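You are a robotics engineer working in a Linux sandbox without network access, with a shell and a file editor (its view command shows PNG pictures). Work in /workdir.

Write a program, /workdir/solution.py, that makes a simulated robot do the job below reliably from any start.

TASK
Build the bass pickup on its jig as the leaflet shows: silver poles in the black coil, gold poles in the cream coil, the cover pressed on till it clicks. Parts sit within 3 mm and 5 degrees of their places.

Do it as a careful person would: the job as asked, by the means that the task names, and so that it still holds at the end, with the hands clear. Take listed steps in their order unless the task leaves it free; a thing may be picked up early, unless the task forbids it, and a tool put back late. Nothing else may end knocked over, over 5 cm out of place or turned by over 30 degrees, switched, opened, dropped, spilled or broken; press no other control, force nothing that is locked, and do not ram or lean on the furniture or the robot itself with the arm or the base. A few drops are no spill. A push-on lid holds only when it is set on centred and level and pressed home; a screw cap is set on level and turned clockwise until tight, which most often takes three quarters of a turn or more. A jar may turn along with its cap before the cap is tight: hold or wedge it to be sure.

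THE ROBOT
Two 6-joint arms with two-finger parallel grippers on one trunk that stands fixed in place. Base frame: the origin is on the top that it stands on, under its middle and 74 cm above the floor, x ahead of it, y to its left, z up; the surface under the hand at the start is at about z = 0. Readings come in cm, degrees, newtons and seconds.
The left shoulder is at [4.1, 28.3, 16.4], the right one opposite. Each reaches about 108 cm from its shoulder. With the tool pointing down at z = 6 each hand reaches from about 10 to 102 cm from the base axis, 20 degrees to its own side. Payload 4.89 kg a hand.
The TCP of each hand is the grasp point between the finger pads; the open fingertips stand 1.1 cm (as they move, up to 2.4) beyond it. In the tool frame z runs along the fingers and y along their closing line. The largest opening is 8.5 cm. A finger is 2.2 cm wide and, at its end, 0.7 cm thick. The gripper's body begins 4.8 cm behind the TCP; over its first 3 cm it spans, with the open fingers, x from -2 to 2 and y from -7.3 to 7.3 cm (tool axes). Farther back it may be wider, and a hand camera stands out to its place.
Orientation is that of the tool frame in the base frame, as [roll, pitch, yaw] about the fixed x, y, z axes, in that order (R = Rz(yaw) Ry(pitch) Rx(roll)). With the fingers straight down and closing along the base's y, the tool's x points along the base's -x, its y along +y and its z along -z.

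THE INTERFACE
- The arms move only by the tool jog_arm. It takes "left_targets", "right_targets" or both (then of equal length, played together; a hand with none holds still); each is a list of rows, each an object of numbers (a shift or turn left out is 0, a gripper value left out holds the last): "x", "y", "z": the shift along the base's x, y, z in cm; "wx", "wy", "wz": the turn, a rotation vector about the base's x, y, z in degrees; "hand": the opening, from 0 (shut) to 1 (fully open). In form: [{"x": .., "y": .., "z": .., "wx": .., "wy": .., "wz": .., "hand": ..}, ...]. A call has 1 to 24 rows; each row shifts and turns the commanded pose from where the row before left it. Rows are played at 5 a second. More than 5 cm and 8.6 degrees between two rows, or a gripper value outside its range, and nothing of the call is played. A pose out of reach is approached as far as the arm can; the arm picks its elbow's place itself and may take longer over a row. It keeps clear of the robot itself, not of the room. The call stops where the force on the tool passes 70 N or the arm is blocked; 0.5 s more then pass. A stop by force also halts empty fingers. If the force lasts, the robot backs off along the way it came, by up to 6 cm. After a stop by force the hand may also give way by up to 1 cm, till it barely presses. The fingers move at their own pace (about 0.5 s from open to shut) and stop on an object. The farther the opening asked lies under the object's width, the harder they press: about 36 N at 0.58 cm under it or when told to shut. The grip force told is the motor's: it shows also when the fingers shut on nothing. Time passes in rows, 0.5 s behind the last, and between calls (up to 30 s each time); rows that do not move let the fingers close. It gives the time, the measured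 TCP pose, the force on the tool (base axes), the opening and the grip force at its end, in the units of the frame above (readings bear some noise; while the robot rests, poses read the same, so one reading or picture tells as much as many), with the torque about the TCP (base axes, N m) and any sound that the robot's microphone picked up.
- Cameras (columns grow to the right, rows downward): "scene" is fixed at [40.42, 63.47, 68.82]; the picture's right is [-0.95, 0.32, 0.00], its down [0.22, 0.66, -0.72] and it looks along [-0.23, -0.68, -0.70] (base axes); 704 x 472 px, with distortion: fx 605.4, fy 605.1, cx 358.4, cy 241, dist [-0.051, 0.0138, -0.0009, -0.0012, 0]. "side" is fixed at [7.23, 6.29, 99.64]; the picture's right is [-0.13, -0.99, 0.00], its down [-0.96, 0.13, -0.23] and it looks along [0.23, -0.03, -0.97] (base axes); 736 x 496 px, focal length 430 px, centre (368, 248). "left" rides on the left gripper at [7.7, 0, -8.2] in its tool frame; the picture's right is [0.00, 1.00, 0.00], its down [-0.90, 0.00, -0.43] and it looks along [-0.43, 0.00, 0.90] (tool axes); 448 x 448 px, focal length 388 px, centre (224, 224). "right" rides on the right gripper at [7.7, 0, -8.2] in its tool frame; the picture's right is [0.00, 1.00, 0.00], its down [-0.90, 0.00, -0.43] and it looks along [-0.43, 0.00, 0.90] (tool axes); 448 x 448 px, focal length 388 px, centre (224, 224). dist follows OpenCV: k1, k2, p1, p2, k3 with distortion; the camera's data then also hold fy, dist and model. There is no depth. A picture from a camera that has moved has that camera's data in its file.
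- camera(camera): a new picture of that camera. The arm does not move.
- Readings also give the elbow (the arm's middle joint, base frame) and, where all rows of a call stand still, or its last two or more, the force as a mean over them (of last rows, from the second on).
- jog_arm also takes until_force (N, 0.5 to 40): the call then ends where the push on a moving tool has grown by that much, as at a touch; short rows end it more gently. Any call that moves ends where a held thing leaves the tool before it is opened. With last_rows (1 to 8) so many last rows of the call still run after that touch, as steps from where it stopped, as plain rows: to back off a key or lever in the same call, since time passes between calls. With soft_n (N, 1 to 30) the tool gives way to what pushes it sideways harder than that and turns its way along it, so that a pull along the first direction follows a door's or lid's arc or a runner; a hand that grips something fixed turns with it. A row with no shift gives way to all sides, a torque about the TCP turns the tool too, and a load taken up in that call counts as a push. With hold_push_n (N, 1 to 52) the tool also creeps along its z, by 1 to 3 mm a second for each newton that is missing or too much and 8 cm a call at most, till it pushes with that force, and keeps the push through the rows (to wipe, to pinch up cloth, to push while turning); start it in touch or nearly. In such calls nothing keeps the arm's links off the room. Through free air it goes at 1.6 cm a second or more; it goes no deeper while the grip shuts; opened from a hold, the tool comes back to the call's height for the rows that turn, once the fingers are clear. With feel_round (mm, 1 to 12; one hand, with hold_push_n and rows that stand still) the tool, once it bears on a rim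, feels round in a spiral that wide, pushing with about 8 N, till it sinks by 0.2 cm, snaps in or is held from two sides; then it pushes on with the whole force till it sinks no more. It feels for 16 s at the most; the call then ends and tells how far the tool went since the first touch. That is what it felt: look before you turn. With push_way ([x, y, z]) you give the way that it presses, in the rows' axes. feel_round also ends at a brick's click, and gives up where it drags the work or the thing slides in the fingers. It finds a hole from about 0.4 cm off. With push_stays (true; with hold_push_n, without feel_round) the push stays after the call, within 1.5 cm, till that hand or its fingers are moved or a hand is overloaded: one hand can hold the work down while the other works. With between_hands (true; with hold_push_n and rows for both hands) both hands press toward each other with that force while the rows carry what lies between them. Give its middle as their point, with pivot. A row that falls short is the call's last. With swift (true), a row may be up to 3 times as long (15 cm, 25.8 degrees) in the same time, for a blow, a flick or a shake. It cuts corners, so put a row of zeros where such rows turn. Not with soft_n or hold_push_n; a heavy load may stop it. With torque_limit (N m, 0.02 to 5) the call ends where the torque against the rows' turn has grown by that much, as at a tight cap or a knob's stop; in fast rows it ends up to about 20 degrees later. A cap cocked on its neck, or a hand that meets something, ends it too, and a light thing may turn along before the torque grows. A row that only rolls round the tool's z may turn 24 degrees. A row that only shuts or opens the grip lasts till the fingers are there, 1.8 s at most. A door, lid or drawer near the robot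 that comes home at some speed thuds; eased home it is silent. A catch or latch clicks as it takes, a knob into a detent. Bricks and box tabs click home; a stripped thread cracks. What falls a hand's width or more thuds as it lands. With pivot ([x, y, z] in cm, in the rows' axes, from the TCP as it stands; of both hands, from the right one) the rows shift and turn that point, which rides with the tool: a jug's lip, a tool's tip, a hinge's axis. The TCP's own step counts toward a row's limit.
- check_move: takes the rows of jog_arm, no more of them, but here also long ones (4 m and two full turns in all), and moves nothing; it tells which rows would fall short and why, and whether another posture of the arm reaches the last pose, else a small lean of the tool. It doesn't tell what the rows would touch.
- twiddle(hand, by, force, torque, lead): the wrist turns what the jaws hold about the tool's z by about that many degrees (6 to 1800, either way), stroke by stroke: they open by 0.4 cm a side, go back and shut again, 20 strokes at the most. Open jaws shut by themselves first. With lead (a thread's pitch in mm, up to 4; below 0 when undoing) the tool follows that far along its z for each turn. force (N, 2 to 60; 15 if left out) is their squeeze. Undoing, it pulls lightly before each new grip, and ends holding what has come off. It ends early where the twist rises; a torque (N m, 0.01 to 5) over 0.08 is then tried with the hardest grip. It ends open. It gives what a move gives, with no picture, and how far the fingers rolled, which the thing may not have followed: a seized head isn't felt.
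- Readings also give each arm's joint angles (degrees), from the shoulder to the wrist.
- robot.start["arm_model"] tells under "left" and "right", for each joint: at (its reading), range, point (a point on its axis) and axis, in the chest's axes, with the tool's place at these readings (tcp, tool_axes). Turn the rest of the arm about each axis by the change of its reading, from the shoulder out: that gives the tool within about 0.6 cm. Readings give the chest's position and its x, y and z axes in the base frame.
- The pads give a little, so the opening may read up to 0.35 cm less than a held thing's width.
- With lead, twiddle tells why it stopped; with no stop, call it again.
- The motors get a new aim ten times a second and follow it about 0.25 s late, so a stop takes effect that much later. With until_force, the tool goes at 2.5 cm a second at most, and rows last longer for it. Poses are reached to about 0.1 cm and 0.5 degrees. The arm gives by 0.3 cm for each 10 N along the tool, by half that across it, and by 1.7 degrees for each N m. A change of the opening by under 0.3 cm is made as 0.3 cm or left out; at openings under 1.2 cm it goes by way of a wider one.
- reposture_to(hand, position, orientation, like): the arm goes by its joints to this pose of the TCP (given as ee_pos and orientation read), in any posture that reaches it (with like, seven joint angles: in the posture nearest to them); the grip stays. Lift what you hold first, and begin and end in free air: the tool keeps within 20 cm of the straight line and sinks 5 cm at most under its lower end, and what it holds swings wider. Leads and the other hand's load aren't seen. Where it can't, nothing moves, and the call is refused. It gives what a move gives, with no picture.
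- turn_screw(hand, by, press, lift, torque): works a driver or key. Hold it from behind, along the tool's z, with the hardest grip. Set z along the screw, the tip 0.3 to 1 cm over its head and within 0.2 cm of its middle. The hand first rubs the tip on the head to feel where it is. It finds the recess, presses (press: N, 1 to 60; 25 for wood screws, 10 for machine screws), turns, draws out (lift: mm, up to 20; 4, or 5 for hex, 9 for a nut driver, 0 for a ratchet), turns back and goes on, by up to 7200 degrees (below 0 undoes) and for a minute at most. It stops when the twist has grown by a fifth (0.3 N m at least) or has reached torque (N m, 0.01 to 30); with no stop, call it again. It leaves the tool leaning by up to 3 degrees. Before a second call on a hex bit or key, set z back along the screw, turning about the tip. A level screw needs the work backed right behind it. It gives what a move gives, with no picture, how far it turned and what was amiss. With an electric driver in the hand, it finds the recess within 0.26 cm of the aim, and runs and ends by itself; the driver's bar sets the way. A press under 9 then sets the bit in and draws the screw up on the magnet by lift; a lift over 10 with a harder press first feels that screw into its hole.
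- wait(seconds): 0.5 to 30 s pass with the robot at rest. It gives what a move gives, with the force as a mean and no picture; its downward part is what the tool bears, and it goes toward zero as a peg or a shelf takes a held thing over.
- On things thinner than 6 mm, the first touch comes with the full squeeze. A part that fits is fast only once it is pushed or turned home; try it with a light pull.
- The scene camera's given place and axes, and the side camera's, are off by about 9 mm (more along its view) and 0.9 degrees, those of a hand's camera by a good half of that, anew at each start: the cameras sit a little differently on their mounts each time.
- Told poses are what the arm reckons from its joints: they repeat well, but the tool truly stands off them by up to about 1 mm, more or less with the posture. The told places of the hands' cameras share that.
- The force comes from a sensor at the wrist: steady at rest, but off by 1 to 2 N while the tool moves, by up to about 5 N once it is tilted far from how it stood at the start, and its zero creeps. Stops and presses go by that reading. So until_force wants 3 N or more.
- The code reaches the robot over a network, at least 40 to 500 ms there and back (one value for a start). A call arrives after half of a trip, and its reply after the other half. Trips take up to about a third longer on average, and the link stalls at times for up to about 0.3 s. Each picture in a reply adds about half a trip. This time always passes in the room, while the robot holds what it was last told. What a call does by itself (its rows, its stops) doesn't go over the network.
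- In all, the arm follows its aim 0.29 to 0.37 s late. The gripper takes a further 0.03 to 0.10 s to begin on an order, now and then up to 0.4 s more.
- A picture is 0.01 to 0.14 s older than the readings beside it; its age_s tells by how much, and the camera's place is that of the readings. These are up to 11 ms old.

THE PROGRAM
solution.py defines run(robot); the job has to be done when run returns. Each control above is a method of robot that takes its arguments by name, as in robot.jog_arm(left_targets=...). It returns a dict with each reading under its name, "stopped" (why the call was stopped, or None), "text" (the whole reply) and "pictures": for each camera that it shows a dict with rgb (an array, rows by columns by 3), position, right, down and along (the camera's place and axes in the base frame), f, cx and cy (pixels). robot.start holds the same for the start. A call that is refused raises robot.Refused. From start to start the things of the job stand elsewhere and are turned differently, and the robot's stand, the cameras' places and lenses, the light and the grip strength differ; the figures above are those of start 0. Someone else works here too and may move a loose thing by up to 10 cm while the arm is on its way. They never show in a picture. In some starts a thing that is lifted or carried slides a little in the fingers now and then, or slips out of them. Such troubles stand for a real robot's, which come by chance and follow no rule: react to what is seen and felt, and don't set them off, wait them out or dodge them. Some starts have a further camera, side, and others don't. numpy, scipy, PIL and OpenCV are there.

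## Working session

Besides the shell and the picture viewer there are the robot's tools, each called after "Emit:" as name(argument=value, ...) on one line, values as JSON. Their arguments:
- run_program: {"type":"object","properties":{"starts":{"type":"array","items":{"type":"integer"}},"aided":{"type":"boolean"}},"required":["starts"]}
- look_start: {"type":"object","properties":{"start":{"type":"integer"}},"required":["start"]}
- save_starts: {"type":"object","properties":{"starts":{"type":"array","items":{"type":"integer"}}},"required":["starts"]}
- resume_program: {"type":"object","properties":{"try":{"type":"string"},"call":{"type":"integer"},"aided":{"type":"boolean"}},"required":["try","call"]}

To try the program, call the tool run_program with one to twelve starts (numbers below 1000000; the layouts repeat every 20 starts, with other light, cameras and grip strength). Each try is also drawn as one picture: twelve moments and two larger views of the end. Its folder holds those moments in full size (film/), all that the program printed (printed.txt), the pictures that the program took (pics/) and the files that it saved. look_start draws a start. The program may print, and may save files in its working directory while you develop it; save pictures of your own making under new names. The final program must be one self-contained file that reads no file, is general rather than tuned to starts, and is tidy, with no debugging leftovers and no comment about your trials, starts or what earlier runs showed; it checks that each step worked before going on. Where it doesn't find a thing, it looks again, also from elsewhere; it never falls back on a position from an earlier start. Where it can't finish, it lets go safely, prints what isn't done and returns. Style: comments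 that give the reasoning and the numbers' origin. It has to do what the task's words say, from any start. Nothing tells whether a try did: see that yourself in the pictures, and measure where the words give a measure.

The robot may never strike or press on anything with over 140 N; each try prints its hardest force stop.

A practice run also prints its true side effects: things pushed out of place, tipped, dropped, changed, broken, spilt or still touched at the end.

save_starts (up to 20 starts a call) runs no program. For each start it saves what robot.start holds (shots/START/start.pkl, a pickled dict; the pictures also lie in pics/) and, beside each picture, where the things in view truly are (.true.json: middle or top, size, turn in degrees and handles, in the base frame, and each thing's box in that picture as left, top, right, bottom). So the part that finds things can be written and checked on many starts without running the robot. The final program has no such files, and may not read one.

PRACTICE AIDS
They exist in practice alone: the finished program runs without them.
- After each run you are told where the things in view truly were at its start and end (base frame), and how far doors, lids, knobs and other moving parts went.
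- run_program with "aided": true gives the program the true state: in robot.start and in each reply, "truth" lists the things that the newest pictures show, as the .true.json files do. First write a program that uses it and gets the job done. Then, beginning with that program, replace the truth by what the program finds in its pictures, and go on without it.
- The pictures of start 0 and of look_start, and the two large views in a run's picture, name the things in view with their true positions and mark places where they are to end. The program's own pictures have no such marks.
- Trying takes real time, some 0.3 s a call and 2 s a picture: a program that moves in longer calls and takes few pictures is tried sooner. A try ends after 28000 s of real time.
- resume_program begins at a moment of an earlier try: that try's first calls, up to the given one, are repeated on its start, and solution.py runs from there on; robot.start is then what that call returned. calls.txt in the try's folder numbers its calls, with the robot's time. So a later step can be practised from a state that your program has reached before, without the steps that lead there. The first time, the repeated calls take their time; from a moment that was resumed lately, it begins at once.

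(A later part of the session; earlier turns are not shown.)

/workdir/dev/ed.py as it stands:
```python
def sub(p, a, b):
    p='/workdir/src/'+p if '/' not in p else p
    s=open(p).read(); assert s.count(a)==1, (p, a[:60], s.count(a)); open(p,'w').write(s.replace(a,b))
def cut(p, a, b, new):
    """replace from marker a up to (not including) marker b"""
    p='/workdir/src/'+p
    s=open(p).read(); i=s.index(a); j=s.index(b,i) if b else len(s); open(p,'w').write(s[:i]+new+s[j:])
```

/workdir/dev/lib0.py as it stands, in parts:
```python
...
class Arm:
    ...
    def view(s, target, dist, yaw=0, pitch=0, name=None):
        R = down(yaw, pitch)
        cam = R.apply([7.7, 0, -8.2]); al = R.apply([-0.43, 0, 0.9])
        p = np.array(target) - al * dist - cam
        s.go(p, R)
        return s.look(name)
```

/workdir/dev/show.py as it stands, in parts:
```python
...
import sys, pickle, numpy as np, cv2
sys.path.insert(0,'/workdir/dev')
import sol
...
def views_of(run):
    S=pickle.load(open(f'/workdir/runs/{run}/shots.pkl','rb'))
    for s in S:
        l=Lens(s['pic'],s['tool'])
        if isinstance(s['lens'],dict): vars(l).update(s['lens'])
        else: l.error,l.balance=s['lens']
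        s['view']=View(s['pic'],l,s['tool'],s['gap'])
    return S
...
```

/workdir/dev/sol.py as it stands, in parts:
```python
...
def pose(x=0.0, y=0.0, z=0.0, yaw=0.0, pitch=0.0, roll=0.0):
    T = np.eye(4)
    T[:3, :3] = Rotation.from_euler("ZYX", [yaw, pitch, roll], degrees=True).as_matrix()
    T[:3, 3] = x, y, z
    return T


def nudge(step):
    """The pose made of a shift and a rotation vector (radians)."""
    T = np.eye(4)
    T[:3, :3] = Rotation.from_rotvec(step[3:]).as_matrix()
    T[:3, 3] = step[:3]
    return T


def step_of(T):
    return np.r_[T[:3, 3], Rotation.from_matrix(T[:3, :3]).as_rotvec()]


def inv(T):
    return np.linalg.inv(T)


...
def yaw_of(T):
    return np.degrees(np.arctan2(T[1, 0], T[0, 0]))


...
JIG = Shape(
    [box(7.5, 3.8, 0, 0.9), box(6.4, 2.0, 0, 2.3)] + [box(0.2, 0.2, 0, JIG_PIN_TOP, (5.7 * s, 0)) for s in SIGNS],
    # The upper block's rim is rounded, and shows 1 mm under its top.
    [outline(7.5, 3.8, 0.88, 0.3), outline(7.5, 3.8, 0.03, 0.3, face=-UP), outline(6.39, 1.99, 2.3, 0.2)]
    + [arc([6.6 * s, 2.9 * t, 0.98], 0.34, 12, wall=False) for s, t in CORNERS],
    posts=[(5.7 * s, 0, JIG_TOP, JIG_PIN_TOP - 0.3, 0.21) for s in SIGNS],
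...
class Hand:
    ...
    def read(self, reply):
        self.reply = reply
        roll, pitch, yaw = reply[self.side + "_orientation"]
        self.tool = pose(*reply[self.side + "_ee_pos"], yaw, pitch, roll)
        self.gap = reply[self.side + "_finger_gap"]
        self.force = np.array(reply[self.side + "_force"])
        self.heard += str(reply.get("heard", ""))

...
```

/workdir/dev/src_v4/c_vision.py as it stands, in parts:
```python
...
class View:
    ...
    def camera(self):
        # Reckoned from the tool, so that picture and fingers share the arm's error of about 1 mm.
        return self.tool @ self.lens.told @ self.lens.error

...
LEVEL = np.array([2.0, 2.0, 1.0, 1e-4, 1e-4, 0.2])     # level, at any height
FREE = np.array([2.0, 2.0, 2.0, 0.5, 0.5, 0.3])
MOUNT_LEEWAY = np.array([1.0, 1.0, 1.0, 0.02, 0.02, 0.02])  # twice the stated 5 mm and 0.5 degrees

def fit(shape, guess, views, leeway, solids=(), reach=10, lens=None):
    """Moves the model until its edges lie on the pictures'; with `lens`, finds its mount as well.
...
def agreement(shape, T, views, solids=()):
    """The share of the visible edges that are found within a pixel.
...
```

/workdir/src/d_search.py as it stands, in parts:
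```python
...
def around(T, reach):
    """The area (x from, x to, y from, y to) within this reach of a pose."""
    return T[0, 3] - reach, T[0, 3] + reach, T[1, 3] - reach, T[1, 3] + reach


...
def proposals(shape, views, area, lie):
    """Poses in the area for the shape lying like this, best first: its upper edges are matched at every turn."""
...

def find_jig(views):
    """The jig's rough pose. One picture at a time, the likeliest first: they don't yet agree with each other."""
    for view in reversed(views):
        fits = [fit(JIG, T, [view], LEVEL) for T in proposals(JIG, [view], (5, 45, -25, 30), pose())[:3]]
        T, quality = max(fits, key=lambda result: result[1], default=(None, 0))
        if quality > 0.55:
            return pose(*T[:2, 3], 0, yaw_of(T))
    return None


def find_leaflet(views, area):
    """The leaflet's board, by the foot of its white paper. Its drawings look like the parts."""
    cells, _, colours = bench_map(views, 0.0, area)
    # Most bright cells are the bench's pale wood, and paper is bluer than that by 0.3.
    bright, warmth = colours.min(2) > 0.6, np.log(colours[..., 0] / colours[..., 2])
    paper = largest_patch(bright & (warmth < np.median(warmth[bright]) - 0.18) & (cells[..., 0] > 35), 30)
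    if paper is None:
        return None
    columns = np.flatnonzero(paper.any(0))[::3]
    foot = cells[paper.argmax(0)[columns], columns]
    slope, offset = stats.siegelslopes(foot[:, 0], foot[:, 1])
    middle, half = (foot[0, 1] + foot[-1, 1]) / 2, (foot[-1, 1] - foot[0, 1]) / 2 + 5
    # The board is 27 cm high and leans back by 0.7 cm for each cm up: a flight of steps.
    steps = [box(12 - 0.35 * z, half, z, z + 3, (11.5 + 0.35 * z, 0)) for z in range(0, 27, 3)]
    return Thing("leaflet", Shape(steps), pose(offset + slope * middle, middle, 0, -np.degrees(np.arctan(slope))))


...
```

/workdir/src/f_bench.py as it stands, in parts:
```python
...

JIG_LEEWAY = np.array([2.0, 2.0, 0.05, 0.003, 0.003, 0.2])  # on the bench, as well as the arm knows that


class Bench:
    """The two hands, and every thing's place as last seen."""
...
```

View /tmp/a.png

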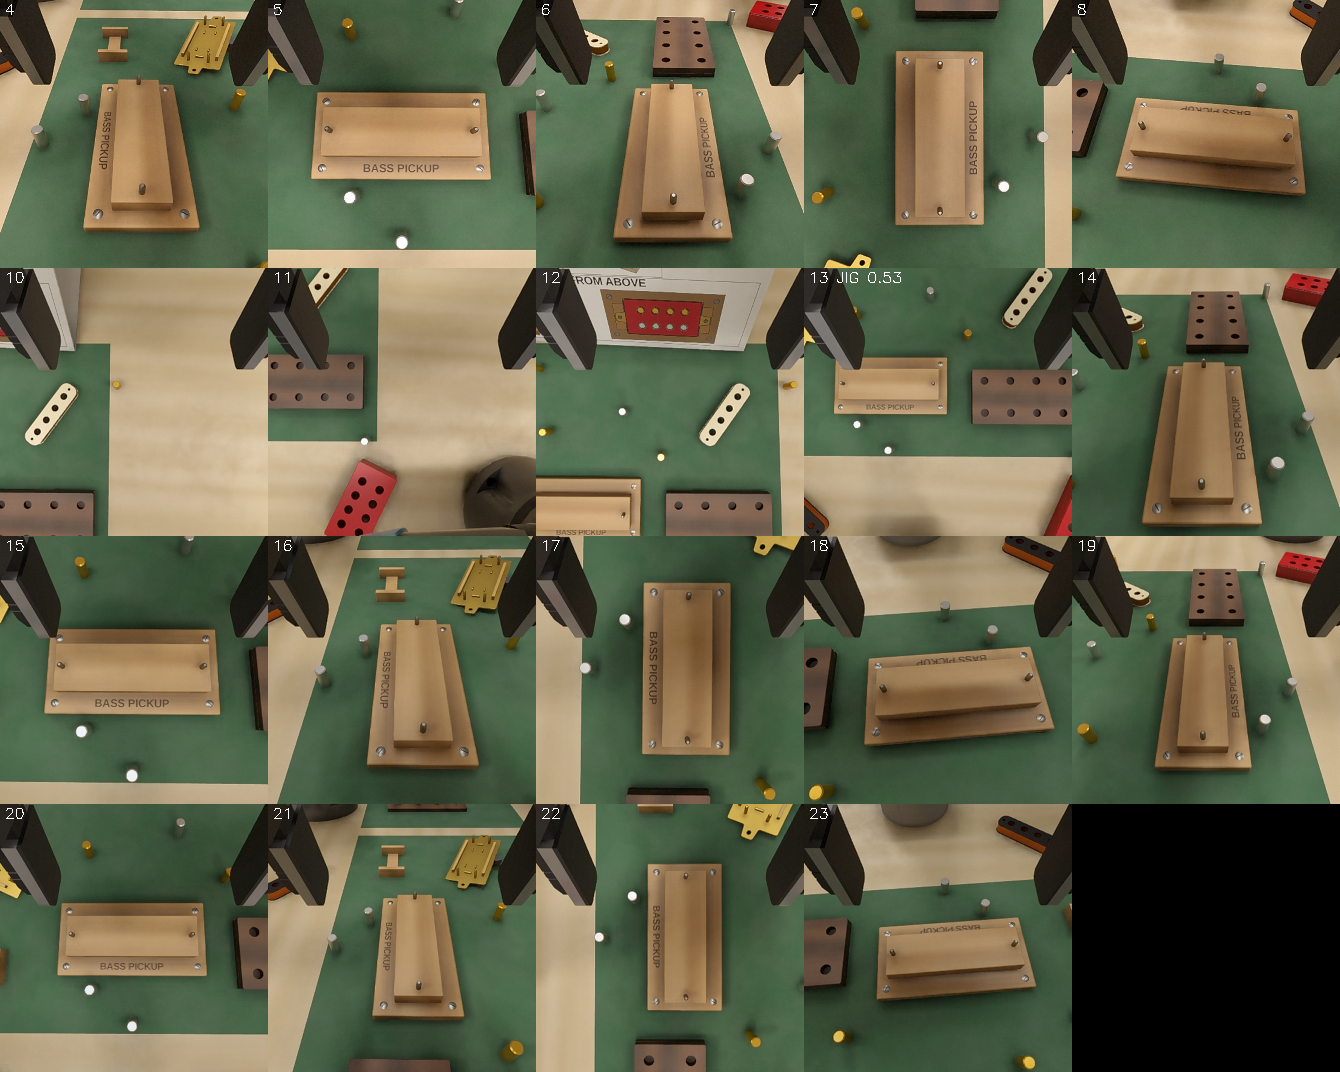

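```bash
cd /workdir; grep -v "^#[0-9]* \(bar\)" runs/016_start101/notes.txt | cut -c1-200 | sed -n '/===== cream coil/,$p' | head -130
```

```text
#37 ===== cream coil
#37 plan right cream coil [44.  -9.6  0. ] tilt 0 cost -0.65 lean 0 1.2 seat 2.3
#38 close cream coil cream coil 0.98 [0.02 -0.00 0.00 | 0.0 -0.0 0.1] [1.69 1.56 1.32]
#39 close cream coil cream coil 0.9 [0.02 0.02 0.00 | 0.0 -0.0 0.0] [1.41 1.29 1.06]
#39 gap 2.27 2.3
#40 held 0.88 [-0.01 0.00 0.00 | 0.1 -0.2 -0.1]
#40 jig 0.95 [-0.03 -0.06 -0.02 | -0.0 -0.0 -0.0]
#40 base 0.82 [-0.03 -0.01 -0.00 | 0.0 -0.0 -0.0]
#40 error [0.07 0.10 2.08 | 0.6 -0.4 0.0]
#40 set -0.08 let go 0.4 [ 0.2 -0.6  4.7]
#41 jig 0.95 [0.01 -0.01 -0.01 | 0.0 0.0 0.1]
#41 base 0.74 [-0.00 0.03 0.00 | 0.0 -0.0 0.6]
#42 seated? cream coil cream coil 0.99 [0.14 0.06 0.07] [-0.05 -0.11 -0.02 | -1.8 -0.2 -0.4]
#42 ===== silver pole
#42 plan left silver pole [29.9 10.6  0. ] tilt 0 cost -0.66 lean 0 1.2 seat 0.95
#43 close silver pole silver pole 0.87 [-0.01 -0.03 0.00 | 0.0 -0.0 -0.0] [0.87 0.84 0.78]
#44 close silver pole silver pole 0.9 [0.08 -0.04 0.00 | 0.0 0.0 -0.0] [0.95 0.9  0.83]
#44 gap 0.92 0.95
#45 held 0.93 [0.00 -0.03 0.00 | 0.1 0.0 0.0]
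#45 jig 0.93 [0.07 0.07 0.01 | -0.0 0.0 0.0]
#45 base 0.88 [-0.06 -0.02 -0.00 | -0.0 0.0 0.0]
#45 error [0.10 0.03 2.63 | 0.1 -0.1 -0.1]
#45 set -0.13 let go 0.41 [-1.6  1.4  8.4]
#46 jig 0.91 [-0.03 -0.01 0.02 | 0.0 0.0 0.0]
#46 base 0.92 [0.07 -0.02 -0.00 | -0.0 -0.0 0.2]
#46 seated? silver pole silver pole 0.88 [0.   0.   0.01] [0.00 0.00 0.01 | -0.0 0.0 0.0]
#46 ===== silver pole
#46 plan right silver pole [ 20.8 -25.2   0. ] tilt 0 cost -0.60 lean 12 1.2 seat 0.95
#47 close silver pole gold pole 0.85 [-0.00 -0.01 -0.00 | -0.0 0.0 -0.0] [1.52 1.18 0.31]
#47 plan right silver pole [37.1 -1.   0. ] tilt 0 cost -0.60 lean 0 1.2 seat 0.95
#48 close silver pole silver pole 0.97 [0.02 0.00 0.00 | -0.0 0.0 -0.0] [0.92 0.88 0.84]
#49 close silver pole silver pole 0.94 [0.07 0.01 0.00 | -0.0 0.0 0.0] [0.81 0.75 0.69]
#49 gap 0.92 0.95
#50 held 0.93 [-0.01 -0.01 -0.00 | -0.0 -0.0 -0.0]
#50 jig 0.89 [-0.04 -0.05 -0.02 | 0.0 0.0 0.1]
#50 base 0.82 [0.02 -0.00 0.00 | 0.0 -0.0 -0.0]
#50 error [-0.02 0.04 2.68 | 0.1 -0.2 0.0]
#50 set -0.09 let go 0.44 [-2.7 -1.5  8. ]
#51 jig 0.93 [-0.01 0.00 -0.02 | 0.0 -0.0 -0.0]
#51 base 0.95 [-0.08 0.02 -0.00 | -0.0 -0.0 -0.2]
#51 seated? silver pole silver pole 1.0 [0.   0.   0.06] [-0.00 -0.00 0.06 | 0.0 -0.0 -0.0]
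#51 ===== silver pole
#51 plan right silver pole [21.7 -5.9  0. ] tilt 0 cost -0.63 lean 0 1.2 seat 0.95
#52 close silver pole silver pole 1.0 [0.04 0.03 -0.00 | 0.0 0.0 0.0] [1.07 1.04 1.04]
#53 close silver pole silver pole 1.0 [0.02 0.03 0.00 | -0.0 0.0 -0.0] [0.76 0.71 0.66]
#53 gap 0.92 0.95
#54 held 0.96 [-0.00 0.00 0.00 | 0.0 0.0 -0.0]
#54 jig 0.91 [0.02 0.01 -0.02 | -0.0 -0.0 -0.1]
#54 base 0.82 [0.00 -0.00 -0.00 | -0.0 -0.0 0.1]
#54 error [-0.10 0.02 2.57 | 0.3 0.2 -0.3]
#54 set -0.05 let go 0.45 [-1.9 -1.1  8.4]
#55 jig 0.94 [0.03 -0.01 0.03 | 0.0 -0.0 0.0]
#55 base 0.9 [-0.01 -0.03 -0.00 | -0.0 0.0 -0.3]
#55 seated? silver pole silver pole 1.0 [0.   0.   0.02] [-0.00 0.00 -0.02 | -0.0 -0.0 0.0]
#55 ===== silver pole
#55 plan left silver pole [19.8  9.2  0. ] tilt 0 cost -0.65 lean 0 1.2 seat 0.95
#56 close silver pole silver pole 0.77 [-0.05 -0.04 0.00 | 0.0 0.0 -0.0] [1.04 1.01 0.97]
#57 close silver pole silver pole 0.9 [0.02 -0.03 0.00 | -0.0 0.0 -0.0] [0.79 0.74 0.67]
#57 gap 0.92 0.95
#58 held 0.87 [0.00 -0.01 0.00 | 0.0 0.0 0.0]
#58 jig 0.98 [0.00 0.03 0.00 | -0.0 0.0 0.1]
#58 base 0.69 [-0.03 -0.01 0.00 | -0.0 0.0 0.1]
#58 error [-0.01 0.02 2.56 | -0.1 -0.4 -0.2]
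#58 set -0.11 let go 0.43 [-0.7 -1.6  7.3]
#59 jig 0.93 [-0.02 0.02 0.01 | 0.0 0.0 -0.0]
#59 base 0.72 [0.02 -0.02 -0.00 | 0.0 -0.0 -0.1]
#59 seated? silver pole silver pole 0.96 [0.   0.   0.05] [0.00 -0.00 0.05 | 0.0 0.0 0.0]
#59 ===== gold pole
#59 plan right gold pole [42.1 -3.   0. ] tilt 0 cost -0.62 lean 0 1.2 seat 0.95
#60 close gold pole gold pole 1.0 [0.03 0.01 0.00 | 0.0 0.0 0.0] [1.19 0.84 0.16]
#61 close gold pole gold pole 0.97 [0.01 -0.01 0.00 | -0.0 0.0 -0.0] [1.02 0.7  0.11]
#61 gap 0.96 0.95
#62 held 0.88 [0.00 0.03 0.00 | 0.0 0.0 0.0]
#62 jig 1.0 [0.02 -0.08 -0.01 | -0.0 -0.0 -0.1]
#62 base 0.88 [0.01 -0.01 -0.00 | -0.0 0.0 -0.1]
#62 error [-0.03 0.07 2.63 | 0.1 -0.1 -0.0]
#62 set -0.08 let go 0.4 [-2.9  1.9  8.3]
#63 jig 0.97 [-0.01 0.02 -0.02 | -0.0 0.0 0.0]
#63 base 0.98 [-0.01 -0.01 0.00 | -0.0 -0.0 0.1]
#63 seated? gold pole None 1.0 [0.01 0.   0.03] [0.00 -0.01 -0.03 | 0.0 0.0 0.0]
#63 bear -0.05 [-2.3 -1.4  7.9]
#63 ===== gold pole
#63 plan left gold pole [39.3  9.3  0. ] tilt 0 cost -0.65 lean 0 1.2 seat 0.95
#64 close gold pole gold pole 1.0 [-0.02 -0.03 0.00 | 0.0 -0.0 -0.0] [1.04 0.73 0.14]
#65 close gold pole gold pole 1.0 [0.03 -0.04 0.00 | -0.0 0.0 0.0] [1.04 0.74 0.13]
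#65 gap 0.92 0.95
#66 held 0.93 [-0.00 -0.01 -0.00 | 0.1 -0.0 0.0]
#66 jig 0.99 [0.03 0.04 0.03 | 0.0 -0.0 -0.0]
#66 base 0.98 [-0.00 0.01 0.00 | -0.0 0.0 -0.2]
#66 error [0.06 0.01 2.54 | 0.0 -0.3 0.0]
#66 set -0.12 let go 0.48 [-1.5  1.3  8.4]
#67 jig 0.94 [0.01 0.02 0.04 | 0.0 -0.0 -0.1]
#67 base 0.98 [0.05 0.00 0.00 | 0.0 0.0 0.2]
#67 seated? gold pole None 1.0 [0.01 0.   0.01] [-0.00 -0.01 -0.01 | 0.0 0.0 -0.0]
#67 bear -0.18 [-1.   0.9  8.4]
#70 stock [('gold pole', [36.1, -8.4, 0.0], 0)]
#70 plan right gold pole [ 20.7 -25.2  -0. ] tilt 0 cost -0.60 lean 12 1.2 seat 0.95
#71 close gold pole gold pole 0.89 [-0.00 -0.02 -0.00 | -0.0 0.0 -0.0] [1.47 1.13 0.3 ]
#72 close gold pole gold pole 0.93 [0.04 0.03 0.00 | -0.0 0.0 -0.0] [0.49 0.3  0.03]
#72 gap 0.92 0.95
#73 held 0.93 [-0.00 -0.03 0.00 | -0.2 0.0 -0.0]
#73 jig 0.95 [-0.02 -0.03 -0.02 | -0.0 -0.0 0.1]
#73 base 0.99 [-0.01 -0.01 0.00 | 0.0 -0.0 -0.1]
#73 error [0.03 0.09 2.66 | 0.1 -0.0 -0.0]
#73 set 1.38 let go 0.74 [-1.   0.4  8.2]
#73 felt 1.26 [-0.9  0.3  8.1] [0.75 0.03 -1.88 | -0.0 -0.2 0.2]
#74 held 0.74 [0.02 -0.01 0.00 | -0.1 0.0 -0.0]
#74 jig 0.97 [-0.03 -0.01 -0.01 | -0.0 -0.0 -0.0]
#74 base 0.94 [-0.03 0.04 0.00 | -0.0 0.0 0.2]
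#74 error [0.01 0.01 2.59 | 0.0 0.3 0.3]
#74 set 1.29 let go 0.74 [-0.4  0.7  7.7]
#74 felt 1.22 [-0.1  0.6  7.5] [0.62 0.09 -1.87 | -0.1 0.2 -0.3]
#74 SETBACK the gold pole doesn't go in
#74 put down gold pole 0 11.939964291649176 [39.  -2.6  3.8]
#77 stock [('gold pole', [36.1, -8.4, 0.0], 0), ('gold pole', [39.0, -3.1, 0.0], 0)]
#77 plan right gold pole [36.1 -8.4  0. ] tilt 0 cost -0.64 lean 0 1.2 seat 0.95
#78 close gold pole gold pole 1.0 [0.02 0.05 0.00 | 0.0 -0.0 -0.0] [1.02 0.71 0.12]
#79 close gold pole gold pole 1.0 [0.02 -0.02 0.00 | -0.0 0.0 0.0] [1.07 0.73 0.13]
#79 gap 0.96 0.95
#80 held 0.97 [-0.00 -0.01 0.00 | -0.1 0.0 0.0]
#80 jig 0.95 [0.03 -0.03 -0.02 | -0.0 -0.0 -0.0]
#80 base 0.95 [-0.01 0.01 0.00 | 0.0 -0.0 -0.1]
#80 error [-0.04 0.01 2.67 | -0.3 -0.0 -0.0]
#80 set 1.67 let go 0.46 [-2.3  0.1  7.3]
#80 felt 1.51 [-1.6 -1.   7.3] [0.12 -0.31 -1.97 | 0.4 -0.3 0.1]
#81 held 0.52 [-0.00 0.04 0.00 | -0.0 -0.0 -0.0]
#81 jig 0.99 [-0.04 0.02 0.00 | -0.0 -0.0 0.1]
#81 base 0.93 [0.03 -0.06 0.00 | -0.0 -0.0 -0.0]
#81 error [-0.03 0.11 2.62 | -0.0 0.3 0.3]
#81 set 1.51 let go 0.46 [-2.3 -1.1  8.1]
```

```bash
cd /workdir; python3 - <<'E'
import glob,re,numpy as np
rows=[];sets=[];n=0
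for p in sorted(glob.glob('runs/01[0-9]_*/notes.txt')):
    step=None;last=None
    for l in open(p):
        w=l.split()
        if len(w)<2: continue
        if w[1]=='=====': step=w[-1]
        if step!='pole': continue
        if w[1] in('set','felt'): last=float(w[2]); sets.append(last)
        if w[1]=='seated?': seat=l.strip(); n+=1
        if w[1]=='bear': rows.append((p.split('/')[1],last,float(w[2]),seat[:60]))
s=np.array(sets); s=s[s<0.3]; print(len(s),np.percentile(s,[0,1,5,50,95,99,100]),n,len(rows))
for r in rows: print(r)
E
```

```text
Traceback (most recent call last):
  File "<stdin>", line 10, in <module>
ValueError: could not convert string to float: 'True'
```

```bash
cd /workdir; python3 - <<'E'
import glob,re,numpy as np
rows=[];sets=[];n=0
for p in sorted(glob.glob('runs/01[0-9]_*/notes.txt')):
    step=None;last=None
    for l in open(p):
        w=l.split()
        if len(w)<2: continue
        if w[1]=='=====': step=w[-1]
        if step!='pole': continue
        if w[1] in('set','felt') and w[2] not in('True','False'): last=float(w[2]); sets.append(last)
        if w[1]=='seated?': seat=l.strip(); n+=1
        if w[1]=='bear': rows.append((p.split('/')[1],last,float(w[2]),seat[:60]))
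s=np.array(sets); s=s[s<0.3]; print(len(s),np.percentile(s,[0,1,5,50,95,99,100]),n,len(rows))
for r in rows: print(*r)
E
```

```text
Traceback (most recent call last):
  File "<stdin>", line 10, in <module>
ValueError: could not convert string to float: 'stopped'
```

```bash
cd /workdir; python3 - <<'E'
import glob,re,numpy as np
rows=[];sets=[];n=0
for p in sorted(glob.glob('runs/01[0-9]_*/notes.txt')):
    step=None;last=None
    for l in open(p):
        w=l.split()
        if len(w)<2: continue
        if w[1]=='=====': step=w[-1]
        if step!='pole': continue
        try:
            if w[1] in('set','felt'): last=float(w[2]); sets.append(last)
            if w[1]=='seated?': seat=l.strip(); n+=1
            if w[1]=='bear': rows.append((p.split('/')[1],last,float(w[2]),seat[:60]))
        except ValueError: pass
s=np.array(sets); s=s[s<0.3]; print(len(s),np.percentile(s,[0,1,5,50,95,99,100]),n,len(rows))
for r in rows: print(*r)
E
```

```text
303 [-0.39 -0.14 -0.12 -0.05  0.03  0.06  0.22] 314 26
013_start0 0.43 0.53 #57 seated? silver pole False 0.0 [0. 0. 0.] [-0.00 0.00 0.0
013_start0 -0.39 0.58 #64 seated? silver pole False 0.42 [0.   0.   1.37] [0.00 0.
013_start1 -0.13 -0.09 #72 seated? gold pole gold pole 0.88 [0.  0.  0.2] [-0.00 -0
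014_start0 -0.06 -0.05 #107 seated? gold pole None 1.0 [0.   0.   0.05] [-0.00 -0.0
014_start0 -0.03 -0.04 #111 seated? gold pole None 1.0 [0.01 0.   0.02] [-0.00 -0.0
014_start0 -0.05 -0.04 #115 seated? gold pole None 1.0 [0.01 0.   0.01] [-0.00 -0.0
015_start10 -0.03 0.55 #50 seated? silver pole None 0.67 [0.   0.   0.19] [0.00 -0.
015_start10 -0.04 -0.05 #220 seated? gold pole None 1.0 [0. 0. 0.] [0.00 0.00 -0.00 
015_start10 -0.03 -0.05 #224 seated? gold pole None 1.0 [0.01 0.   0.01] [0.00 0.01 
015_start11 -0.1 -0.38 #74 seated? silver pole None 1.0 [0.   0.   0.24] [0.00 -0.0
015_start11 -0.1 -0.09 #102 seated? gold pole gold pole 0.88 [0.   0.   0.22] [-0.0
015_start12 -0.09 -0.36 #49 seated? silver pole gold pole 1.0 [0.   0.   0.18] [0.00
015_start12 -0.09 -0.36 #60 seated? silver pole None 1.0 [0.01 0.   0.19] [-0.00 -0.
015_start12 -0.05 -0.05 #103 seated? gold pole None 1.0 [0.01 0.   0.01] [-0.00 -0.0
015_start12 -0.1 -0.08 #107 seated? gold pole None 1.0 [0.   0.   0.03] [0.00 0.00 
015_start12 -0.02 -0.08 #111 seated? gold pole None 1.0 [0. 0. 0.] [-0.00 0.00 -0.00
015_start12 -0.06 -0.06 #115 seated? gold pole None 1.0 [0.01 0.   0.05] [0.00 -0.01
015_start13 -0.08 -0.31 #49 seated? silver pole None 1.0 [0.   0.   0.22] [-0.00 0.0
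015_start13 -0.08 -0.34 #55 seated? silver pole None 1.0 [0.   0.   0.21] [-0.00 -0.
015_start13 -0.03 -0.05 #95 seated? gold pole None 1.0 [0.01 0.   0.02] [0.00 0.01 0
015_start18 -0.11 0.49 #71 seated? silver pole None 1.0 [0.   0.   0.21] [-0.00 0.0
015_start3 0.01 -0.3 #83 seated? gold pole None 1.0 [0.   0.   0.23] [-0.00 -0.00
015_start6 -0.03 -0.38 #49 seated? silver pole None 1.0 [0.  0.  0.2] [0.00 -0.00 -
016_start101 -0.08 -0.05 #63 seated? gold pole None 1.0 [0.01 0.   0.03] [0.00 -0.01 
016_start101 -0.12 -0.18 #67 seated? gold pole None 1.0 [0.01 0.   0.01] [-0.00 -0.01
016_start109 -0.11 -0.11 #79 seated? gold pole None 1.0 [0.01 0.   0.02] [0.00 -0.01 
```

```bash
cd /workdir; python3 - <<'E'
import glob,re,numpy as np
R=[]
for p in sorted(glob.glob('runs/01[3-9]_*/notes.txt')):
    L=open(p).read().split('\n')
    for i,l in enumerate(L):
        m=re.match(r'#\d+ seated\? (silver|gold) pole (.*?) (\d\.\d+) \[.*?\] \[\S+ \S+ (\S+) \|',l)
        if m: R.append((float(m[3]),float(m[4]),any('=====' in x for x in L[i+1:i+3]),p.split('/')[1],l.split()[0]))
ok=np.array([r[:2] for r in R if r[2]]); print(len(ok)); print(np.percentile(ok,[0,1,5,25,50,75,95,99,100],axis=0).T.round(2))
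print([r for r in R if r[2] and (abs(r[1])>=0.1 or r[0]<=0.8)])
print([r for r in R if not r[2]])
E
```

```text
228
[[ 0.62  0.68  0.75  1.    1.    1.    1.    1.    1.  ]
 [-0.22 -0.14 -0.07 -0.02  0.01  0.03  0.06  0.08  0.08]]
[(0.88, -0.2, True, '013_start1', '#72'), (0.79, 0.08, True, '013_start11', '#46'), (0.79, -0.01, True, '013_start11', '#50'), (0.75, -0.02, True, '013_start11', '#54'), (0.79, -0.08, True, '013_start11', '#58'), (0.71, 0.03, True, '013_start12', '#55'), (1.0, -0.13, True, '013_start13', '#50'), (1.0, -0.14, True, '013_start4', '#66'), (0.92, -0.11, True, '013_start7', '#58'), (1.0, -0.11, True, '013_start9', '#71'), (1.0, -0.11, True, '014_start0', '#79'), (0.75, -0.07, True, '014_start0', '#95'), (0.79, 0.01, True, '014_start11', '#46'), (0.75, 0.01, True, '014_start11', '#50'), (0.75, 0.01, True, '014_start11', '#54'), (0.79, -0.01, True, '014_start11', '#58'), (0.75, 0.04, True, '015_start11', '#46'), (0.62, 0.06, True, '015_start11', '#50'), (0.71, 0.04, True, '015_start11', '#54'), (0.71, -0.05, True, '015_start11', '#89'), (0.88, -0.22, True, '015_start11', '#102'), (0.67, 0.02, True, '015_start12', '#83'), (0.67, 0.05, True, '015_start12', '#99'), (0.75, -0.03, True, '016_start105', '#50'), (0.71, -0.04, True, '016_start105', '#54'), (0.96, -0.13, True, '016_start105', '#58'), (1.0, -0.1, True, '016_start106', '#55'), (0.79, 0.07, True, '016_start109', '#63')]
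[(0.0, 0.0, False, '013_start0', '#57'), (0.42, 1.37, False, '013_start0', '#64'), (0.67, -0.19, False, '015_start10', '#50'), (1.0, -0.24, False, '015_start11', '#74'), (1.0, -0.18, False, '015_start12', '#49'), (1.0, -0.19, False, '015_start12', '#60'), (1.0, -0.22, False, '015_start13', '#49'), (1.0, -0.21, False, '015_start13', '#55'), (1.0, -0.21, False, '015_start18', '#71'), (1.0, -0.23, False, '015_start3', '#83'), (1.0, -0.2, False, '015_start6', '#49'), (1.0, -0.01, False, '016_start101', '#67')]
```

```bash
cd /workdir; cat > /tmp/e.py <<'E'
import sys; sys.path.insert(0,'/workdir/dev')
from ed import *
cut('d_search.py','def find_jig(views):','def find_leaflet','''def find_jig(view, area):
    """The jig's pose as this one picture shows it, or None."""
    fits = [fit(JIG, T, [view], LEVEL) for T in proposals(JIG, [view], area, pose())[:3]]
    T, quality = max(fits, key=lambda result: result[1], default=(None, 0))
    return T if quality > 0.5 else None


def find_mount(lens, views, jig):
    """Finds how the camera sits from its views all round the jig. Returns the jig's pose and the agreement.

    A camera that sits off its told place shows the jig off by as much, in a direction that turns with the hand.
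    So the mean of the views gives a first guess of the jig's place, and their spread one of the mount.
    """
    lens.error = np.eye(4)
    seen = [(view.camera, T) for view in views if (T := find_jig(view, around(jig, 12))) is not None]
    if seen:
        jig = pose(*np.mean([T[:2, 3] for _, T in seen], axis=0), 0, yaw_of(seen[0][1]))
        lens.error = pose(*np.mean([(jig - T)[:3, 3] @ camera[:3, :3] for camera, T in seen], axis=0))
    for reach in 24, 16:
        jig, quality = fit(JIG, jig, views, JIG_LEEWAY, reach=reach, lens=lens)
    return jig, quality


''')
sub('f_bench.py','''JIG_LEEWAY = np.array([2.0, 2.0, 0.05, 0.003, 0.003, 0.2])  # on the bench, as well as the arm knows that


''','''
''')
sub('c_vision.py','''MOUNT_LEEWAY =''','''JIG_LEEWAY = np.array([2.0, 2.0, 0.05, 0.003, 0.003, 0.2])  # on the bench, as well as the arm knows that
MOUNT_LEEWAY =''')
E
python3 /tmp/e.py; bash dev/build.sh dev/debug.py; cat > dev/t13.py <<'E'
# calibration with the told mount spoilt further
import sys,glob,time,os; sys.path.insert(0,'/workdir/dev')
os.environ['OMP_NUM_THREADS']='1'
import multiprocessing as mp
from show import *
def one(run):
    S=views_of(run); out=[]; rng=np.random.default_rng(1)
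    for side in 'left','right':
        V=[s['view'] for s in S if s['side']==side]
        if len(V)<9: continue
        lens=V[0].lens
        for v in V: v.lens=lens
        good=lens.error.copy(); told=lens.told.copy()
        for k in range(2):
            extra=nudge(np.r_[rng.normal(0,0.6,3),rng.normal(0,np.radians(0.6),3)]) if k else None
            lens.told=told@good@extra if k else told
            lens.error=np.eye(4); t0=time.time()
            rough=[(i,T) for i in (3,2,1,0) if (T:=find_jig(V[i],(5,45,-25,30))) is not None][:1] if 1 else 0
            if not rough: out.append(f'{run} {side} NO ROUGH'); continue
            jig,q=find_mount(lens,V[4:9],rough[0][1])
            d=step_of(inv(told@good)@lens.told@lens.error)
            e=step_of(lens.error)
            out.append('%s %s k%d view%d q%.2f err %s %s diff %s %s %.1fs'%(run,side,k,rough[0][0],q,e[:3].round(2),np.degrees(e[3:]).round(1),d[:3].round(2),np.degrees(d[3:]).round(1),time.time()-t0))
    return '\n'.join(out)
if __name__=='__main__':
    runs=sorted(p.split('/')[-2] for pat in sys.argv[1:] for p in glob.glob('/workdir/runs/'+pat+'/shots.pkl'))
    with mp.Pool(2) as P:
        for r in P.imap(one,runs):
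            if r: print(r,flush=True)
E
python3 dev/t13.py '016_*' '015_*'
```

```text
015_start10 left k0 view3 q0.98 err [ 0.03 -0.1  -0.4 ] [ 0.3 -0.1  0.4] diff [ 0.01  0.06 -0.02] [ 0.2 -0.   0.1] 2.9s
015_start10 left k1 view3 q0.98 err [-0.19 -0.43 -0.22] [ 0.9 -0.6 -0.1] diff [ 0.02  0.06 -0.02] [ 0.2 -0.   0.1] 2.7s
015_start10 right k0 view3 q0.98 err [ 0.42 -0.23  0.6 ] [ 0.4 -0.  -0.2] diff [-0.06  0.04 -0.01] [0.1 0.2 0. ] 3.0s
015_start10 right k1 view3 q0.98 err [ 0.27 -0.31 -0.23] [-0.1  0.1 -0.3] diff [-0.05  0.04 -0.01] [0.1 0.1 0. ] 2.9s
015_start11 left k0 view3 q0.97 err [ 0.41 -0.21  0.62] [ 0.1 -0.6  0.4] diff [0.07 0.01 0.01] [ 0.  -0.2  0.3] 2.9s
015_start11 left k1 view3 q0.97 err [-0.13 -0.48 -0.2 ] [ 0.8 -0.8  0.1] diff [0.07 0.01 0.01] [ 0.  -0.2  0.3] 2.9s
015_start11 right k0 view3 q0.96 err [-0.28 -0.59 -0.17] [ 0.6 -0.1 -0.1] diff [-0.03  0.08 -0.02] [0.2 0.1 0.2] 2.9s
015_start11 right k1 view3 q0.96 err [ 0.29 -0.27 -0.24] [ 0.1  0.1 -0.2] diff [-0.03  0.08 -0.02] [0.2 0.1 0.2] 2.9s
015_start12 left k0 view3 q0.97 err [-0.09  0.45  0.91] [-0.3  0.2  0.3] diff [ 0.09  0.04 -0.02] [ 0.1 -0.3  0.4] 3.0s
015_start12 left k1 view3 q0.97 err [-0.12 -0.46 -0.22] [ 0.9 -0.8  0.1] diff [ 0.08  0.03 -0.02] [ 0.1 -0.3  0.4] 3.0s
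015_start12 right k0 view3 q0.96 err [-0.27  0.62  0.19] [ 0.3  0.  -1. ] diff [-0.09  0.06 -0.01] [ 0.1  0.3 -0.7] 2.9s
015_start12 right k1 view3 q0.96 err [ 0.23 -0.29 -0.23] [-0.   0.3 -1. ] diff [-0.09  0.06 -0.01] [ 0.2  0.3 -0.7] 2.8s
015_start13 left k0 view3 q0.98 err [ 0.01  0.19 -0.26] [ 0.1 -0.2 -0.6] diff [0.   0.03 0.  ] [ 0.1 -0.  -0.1] 3.0s
015_start13 left k1 view3 q0.98 err [-0.21 -0.46 -0.21] [ 0.9 -0.5 -0.4] diff [-0.    0.03  0.  ] [ 0.1  0.  -0.1] 3.0s
015_start13 right k0 view3 q0.99 err [0.35 0.18 0.57] [ 0.3  0.1 -0.4] diff [-0.12  0.   -0.01] [ 0.   0.4 -0.8] 2.9s
015_start13 right k1 view3 q0.99 err [ 0.21 -0.34 -0.23] [-0.1  0.3 -1. ] diff [-0.11  0.01 -0.01] [ 0.   0.3 -0.6] 2.9s
015_start18 left k0 view3 q0.99 err [ 0.1  -0.16  0.77] [-0.1 -0.3  0.2] diff [ 0.05  0.05 -0.01] [ 0.2 -0.2  0.2] 3.1s
015_start18 left k1 view3 q0.99 err [-0.15 -0.44 -0.22] [ 0.9 -0.7 -0.1] diff [ 0.05  0.05 -0.01] [ 0.1 -0.2  0.2] 2.8s
015_start18 right k0 view3 q0.98 err [ 0.13 -0.07  0.06] [ 0.4 -0.1  0. ] diff [-0.02  0.04 -0.01] [ 0.1  0.1 -0.3] 2.9s
015_start18 right k1 view3 q0.98 err [ 0.32 -0.31 -0.22] [-0.1 -0.  -0.5] diff [-0.    0.04 -0.01] [ 0.1  0.  -0.2] 3.0s
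015_start3 left k0 view3 q0.96 err [ 0.17 -0.05  0.03] [-0.4  0.4 -0.1] diff [-0.07  0.02 -0.  ] [ 0.1  0.2 -0.5] 3.0s
015_start3 left k1 view3 q0.96 err [-0.27 -0.47 -0.21] [ 0.8 -0.3 -0.7] diff [-0.06  0.02 -0.  ] [ 0.1  0.2 -0.4] 2.9s
015_start3 right k0 view3 q0.98 err [-0.21 -0.43  0.52] [ 0.3  0.5 -0. ] diff [-0.09  0.08 -0.02] [ 0.2  0.3 -0.3] 2.8s
015_start3 right k1 view3 q0.98 err [ 0.23 -0.27 -0.24] [ 0.   0.2 -0.6] diff [-0.09  0.08 -0.02] [ 0.2  0.3 -0.3] 2.9s
015_start6 left k0 view3 q0.97 err [0.03 0.22 0.44] [-0.3 -0.6  0.1] diff [ 0.02  0.04 -0.  ] [ 0.1 -0.1  0.2] 2.8s
015_start6 left k1 view3 q0.97 err [-0.18 -0.45 -0.21] [ 0.9 -0.6 -0. ] diff [ 0.03  0.04 -0.  ] [ 0.1 -0.1  0.2] 2.8s
015_start6 right k0 view3 q0.98 err [-0.15 -0.16 -0.59] [ 0.5  0.2 -0.3] diff [-0.13  0.01 -0.  ] [ 0.   0.4 -0.4] 2.7s
015_start6 right k1 view3 q0.98 err [ 0.2  -0.33 -0.22] [-0.1  0.3 -0.7] diff [-0.12  0.02 -0.  ] [ 0.   0.3 -0.4] 2.9s
015_start8 left k0 view3 q0.97 err [ 0.07  0.16 -0.99] [ 0.2  0.1 -0.3] diff [-0.04  0.05 -0.01] [ 0.1  0.1 -0.3] 2.6s
015_start8 left k1 view3 q0.97 err [-0.24 -0.44 -0.22] [ 0.9 -0.4 -0.6] diff [-0.04  0.05 -0.01] [ 0.1  0.1 -0.3] 2.6s
015_start8 right k0 view3 q0.97 err [ 0.05 -0.1  -0.26] [ 0.   0.5 -1.3] diff [-0.22  0.05 -0.01] [ 0.1  0.6 -1.2] 2.8s
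015_start8 right k1 view3 q0.98 err [ 0.11 -0.3  -0.23] [-0.   0.6 -1.5] diff [-0.21  0.05 -0.01] [ 0.1  0.6 -1.2] 2.9s
016_start100 left k0 view3 q0.98 err [ 0.42 -0.06  0.43] [-0.3 -0.  -1.4] diff [-0.13  0.01 -0.01] [ 0.   0.4 -1. ] 3.1s
016_start100 left k1 view3 q0.98 err [-0.34 -0.48 -0.21] [ 0.8 -0.1 -1.3] diff [-0.13  0.01 -0.01] [ 0.   0.4 -1. ] 3.0s
016_start100 right k0 view3 q0.98 err [0.43 0.81 0.11] [-0.1  0.8 -0.4] diff [0.73 0.81 0.08] [-0.1  0.2 -0.6] 2.9s
016_start100 right k1 view3 q0.98 err [ 1.06  0.45 -0.14] [-0.2  0.1 -0.9] diff [0.73 0.81 0.08] [-0.1  0.2 -0.6] 2.7s
016_start101 left k0 view3 q0.97 err [ 0.42 -0.72 -0.17] [ 0.  -0.6  0.5] diff [0.09 0.   0.  ] [ 0.  -0.2  0.5] 3.1s
016_start101 left k1 view3 q0.97 err [-0.11 -0.49 -0.2 ] [ 0.8 -0.8  0.3] diff [ 0.1  -0.    0.01] [-0.  -0.3  0.5] 2.9s
016_start101 right k0 view3 q0.99 err [-0.2   0.06  0.33] [-0.4  0.2 -0. ] diff [-0.03  0.04 -0.  ] [ 0.1  0.1 -0.3] 2.8s
016_start101 right k1 view3 q0.99 err [ 0.3  -0.31 -0.22] [-0.1  0.1 -0.5] diff [-0.02  0.04 -0.  ] [ 0.1  0.1 -0.2] 2.9s
016_start102 left k0 view3 q0.97 err [0.43 0.31 0.73] [ 0.7 -0.1 -0.1] diff [ 0.06  0.06 -0.01] [ 0.2 -0.2  0.6] 2.9s
016_start102 left k1 view3 q0.97 err [-0.15 -0.43 -0.22] [ 0.9 -0.7  0.3] diff [ 0.06  0.06 -0.01] [ 0.2 -0.2  0.5] 3.0s
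016_start102 right k0 view3 q0.98 err [ 0.07  0.04 -1.31] [ 0.5  0.7 -0.3] diff [-0.13  0.02 -0.01] [ 0.1  0.4 -0.2] 2.9s
016_start102 right k1 view3 q0.98 err [ 0.19 -0.32 -0.23] [-0.1  0.3 -0.6] diff [-0.13  0.03 -0.01] [ 0.1  0.4 -0.2] 2.7s
016_start103 left k0 view3 q0.98 err [-0.24 -0.37  0.09] [ 0.4  0.4 -0.1] diff [-0.05 -0.01 -0.  ] [-0.   0.1 -0.5] 2.8s
016_start103 left k1 view3 q0.98 err [-0.25 -0.5  -0.21] [ 0.8 -0.4 -0.7] diff [-0.04 -0.01  0.  ] [-0.   0.1 -0.5] 2.8s
016_start103 right k0 view3 q0.98 err [0.31 0.34 0.03] [ 0.6 -0.  -0. ] diff [-0.06  0.04 -0.01] [0.1 0.1 0.4] 2.8s
016_start103 right k1 view3 q0.98 err [ 0.27 -0.3  -0.23] [-0.   0.1  0.1] diff [-0.05  0.05 -0.01] [0.1 0.1 0.4] 2.8s
016_start104 left k0 view3 q0.98 err [ 0.14 -0.19 -0.58] [ 0.1 -0.5  0.6] diff [ 0.19  0.04 -0.02] [ 0.1 -0.5  0.9] 2.7s
016_start104 left k1 view3 q0.98 err [-0.03 -0.45 -0.22] [ 0.9 -1.1  0.6] diff [ 0.18  0.04 -0.02] [ 0.1 -0.5  0.8] 2.3s
016_start104 right k0 view3 q0.98 err [-0.03 -0.31 -0.62] [ 0.8 -0.3 -0.2] diff [-0.06  0.03 -0.01] [ 0.1  0.2 -0.4] 2.4s
016_start104 right k1 view3 q0.98 err [ 0.28 -0.31 -0.23] [-0.1  0.1 -0.6] diff [-0.05  0.04 -0.01] [ 0.1  0.1 -0.3] 2.4s
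016_start105 left k0 view3 q0.97 err [-0.43  0.13 -0.63] [ 0.3 -0.4  0.2] diff [ 0.1   0.07 -0.02] [ 0.2 -0.3  0.4] 2.3s
016_start105 left k1 view3 q0.97 err [-0.12 -0.42 -0.23] [ 1.  -0.8  0.1] diff [ 0.09  0.07 -0.02] [ 0.2 -0.3  0.4] 2.3s
016_start105 right k0 view3 q0.97 err [0.08 0.23 0.24] [-0.4 -0.2  0. ] diff [ 0.01  0.01 -0.01] [ 0.  -0.   0.3] 2.3s
016_start105 right k1 view3 q0.97 err [ 0.33 -0.34 -0.23] [-0.1 -0.1 -0. ] diff [ 0.01  0.02 -0.01] [ 0.  -0.   0.3] 2.6s
016_start106 left k0 view3 q0.98 err [-0.2  -0.01 -0.63] [ 0.3 -0.3  0. ] diff [ 0.06  0.07 -0.02] [ 0.2 -0.2  0.6] 2.7s
016_start106 left k1 view3 q0.98 err [-0.16 -0.42 -0.23] [ 1.  -0.7  0.2] diff [ 0.05  0.07 -0.02] [ 0.2 -0.1  0.5] 2.6s
016_start106 right k0 view3 q0.97 err [-0.2  -0.2  -1.09] [ 0.2 -0.5 -0.1] diff [ 0.04  0.01 -0.01] [ 0.  -0.1  0.3] 2.6s
016_start106 right k1 view3 q0.97 err [ 0.36 -0.34 -0.23] [-0.1 -0.1 -0. ] diff [ 0.04  0.01 -0.01] [ 0.  -0.1  0.3] 2.7s
016_start108 left k0 view3 q0.98 err [0.75 0.43 0.14] [-0.2 -0.2 -0.2] diff [ 0.05  0.04 -0.  ] [ 0.1 -0.2  0.3] 2.7s
016_start108 left k1 view3 q0.98 err [-0.16 -0.45 -0.21] [ 0.9 -0.7  0. ] diff [ 0.05  0.04 -0.  ] [ 0.1 -0.1  0.3] 2.7s
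016_start108 right k0 view3 q0.98 err [-0.75  0.28 -0.91] [ 0.2  0.4 -0.1] diff [-0.01  0.   -0.  ] [ 0.  0. -0.] 2.7s
016_start108 right k1 view3 q0.98 err [ 0.31 -0.34 -0.22] [-0.2  0.  -0.4] diff [-0.01  0.01 -0.  ] [ 0.  0. -0.] 2.6s
016_start109 left k0 view3 q0.97 err [-0.01  0.33 -0.64] [-0. -0. -0.] diff [ 0.02 -0.01 -0.01] [-0.  -0.1  0.2] 2.3s
016_start109 left k1 view3 q0.97 err [-0.19 -0.5  -0.22] [ 0.7 -0.6 -0.1] diff [ 0.02 -0.01 -0.01] [-0.  -0.1  0.2] 2.5s
016_start109 right k0 view3 q0.98 err [ 0.05 -0.25 -0.23] [-0.1 -0.1  0.4] diff [ 0.03  0.03 -0.  ] [ 0.1 -0.1  0.5] 2.7s
016_start109 right k1 view3 q0.98 err [ 0.35 -0.32 -0.22] [-0.1 -0.1  0.2] diff [ 0.03  0.03 -0.  ] [ 0.1 -0.1  0.5] 2.9s
```

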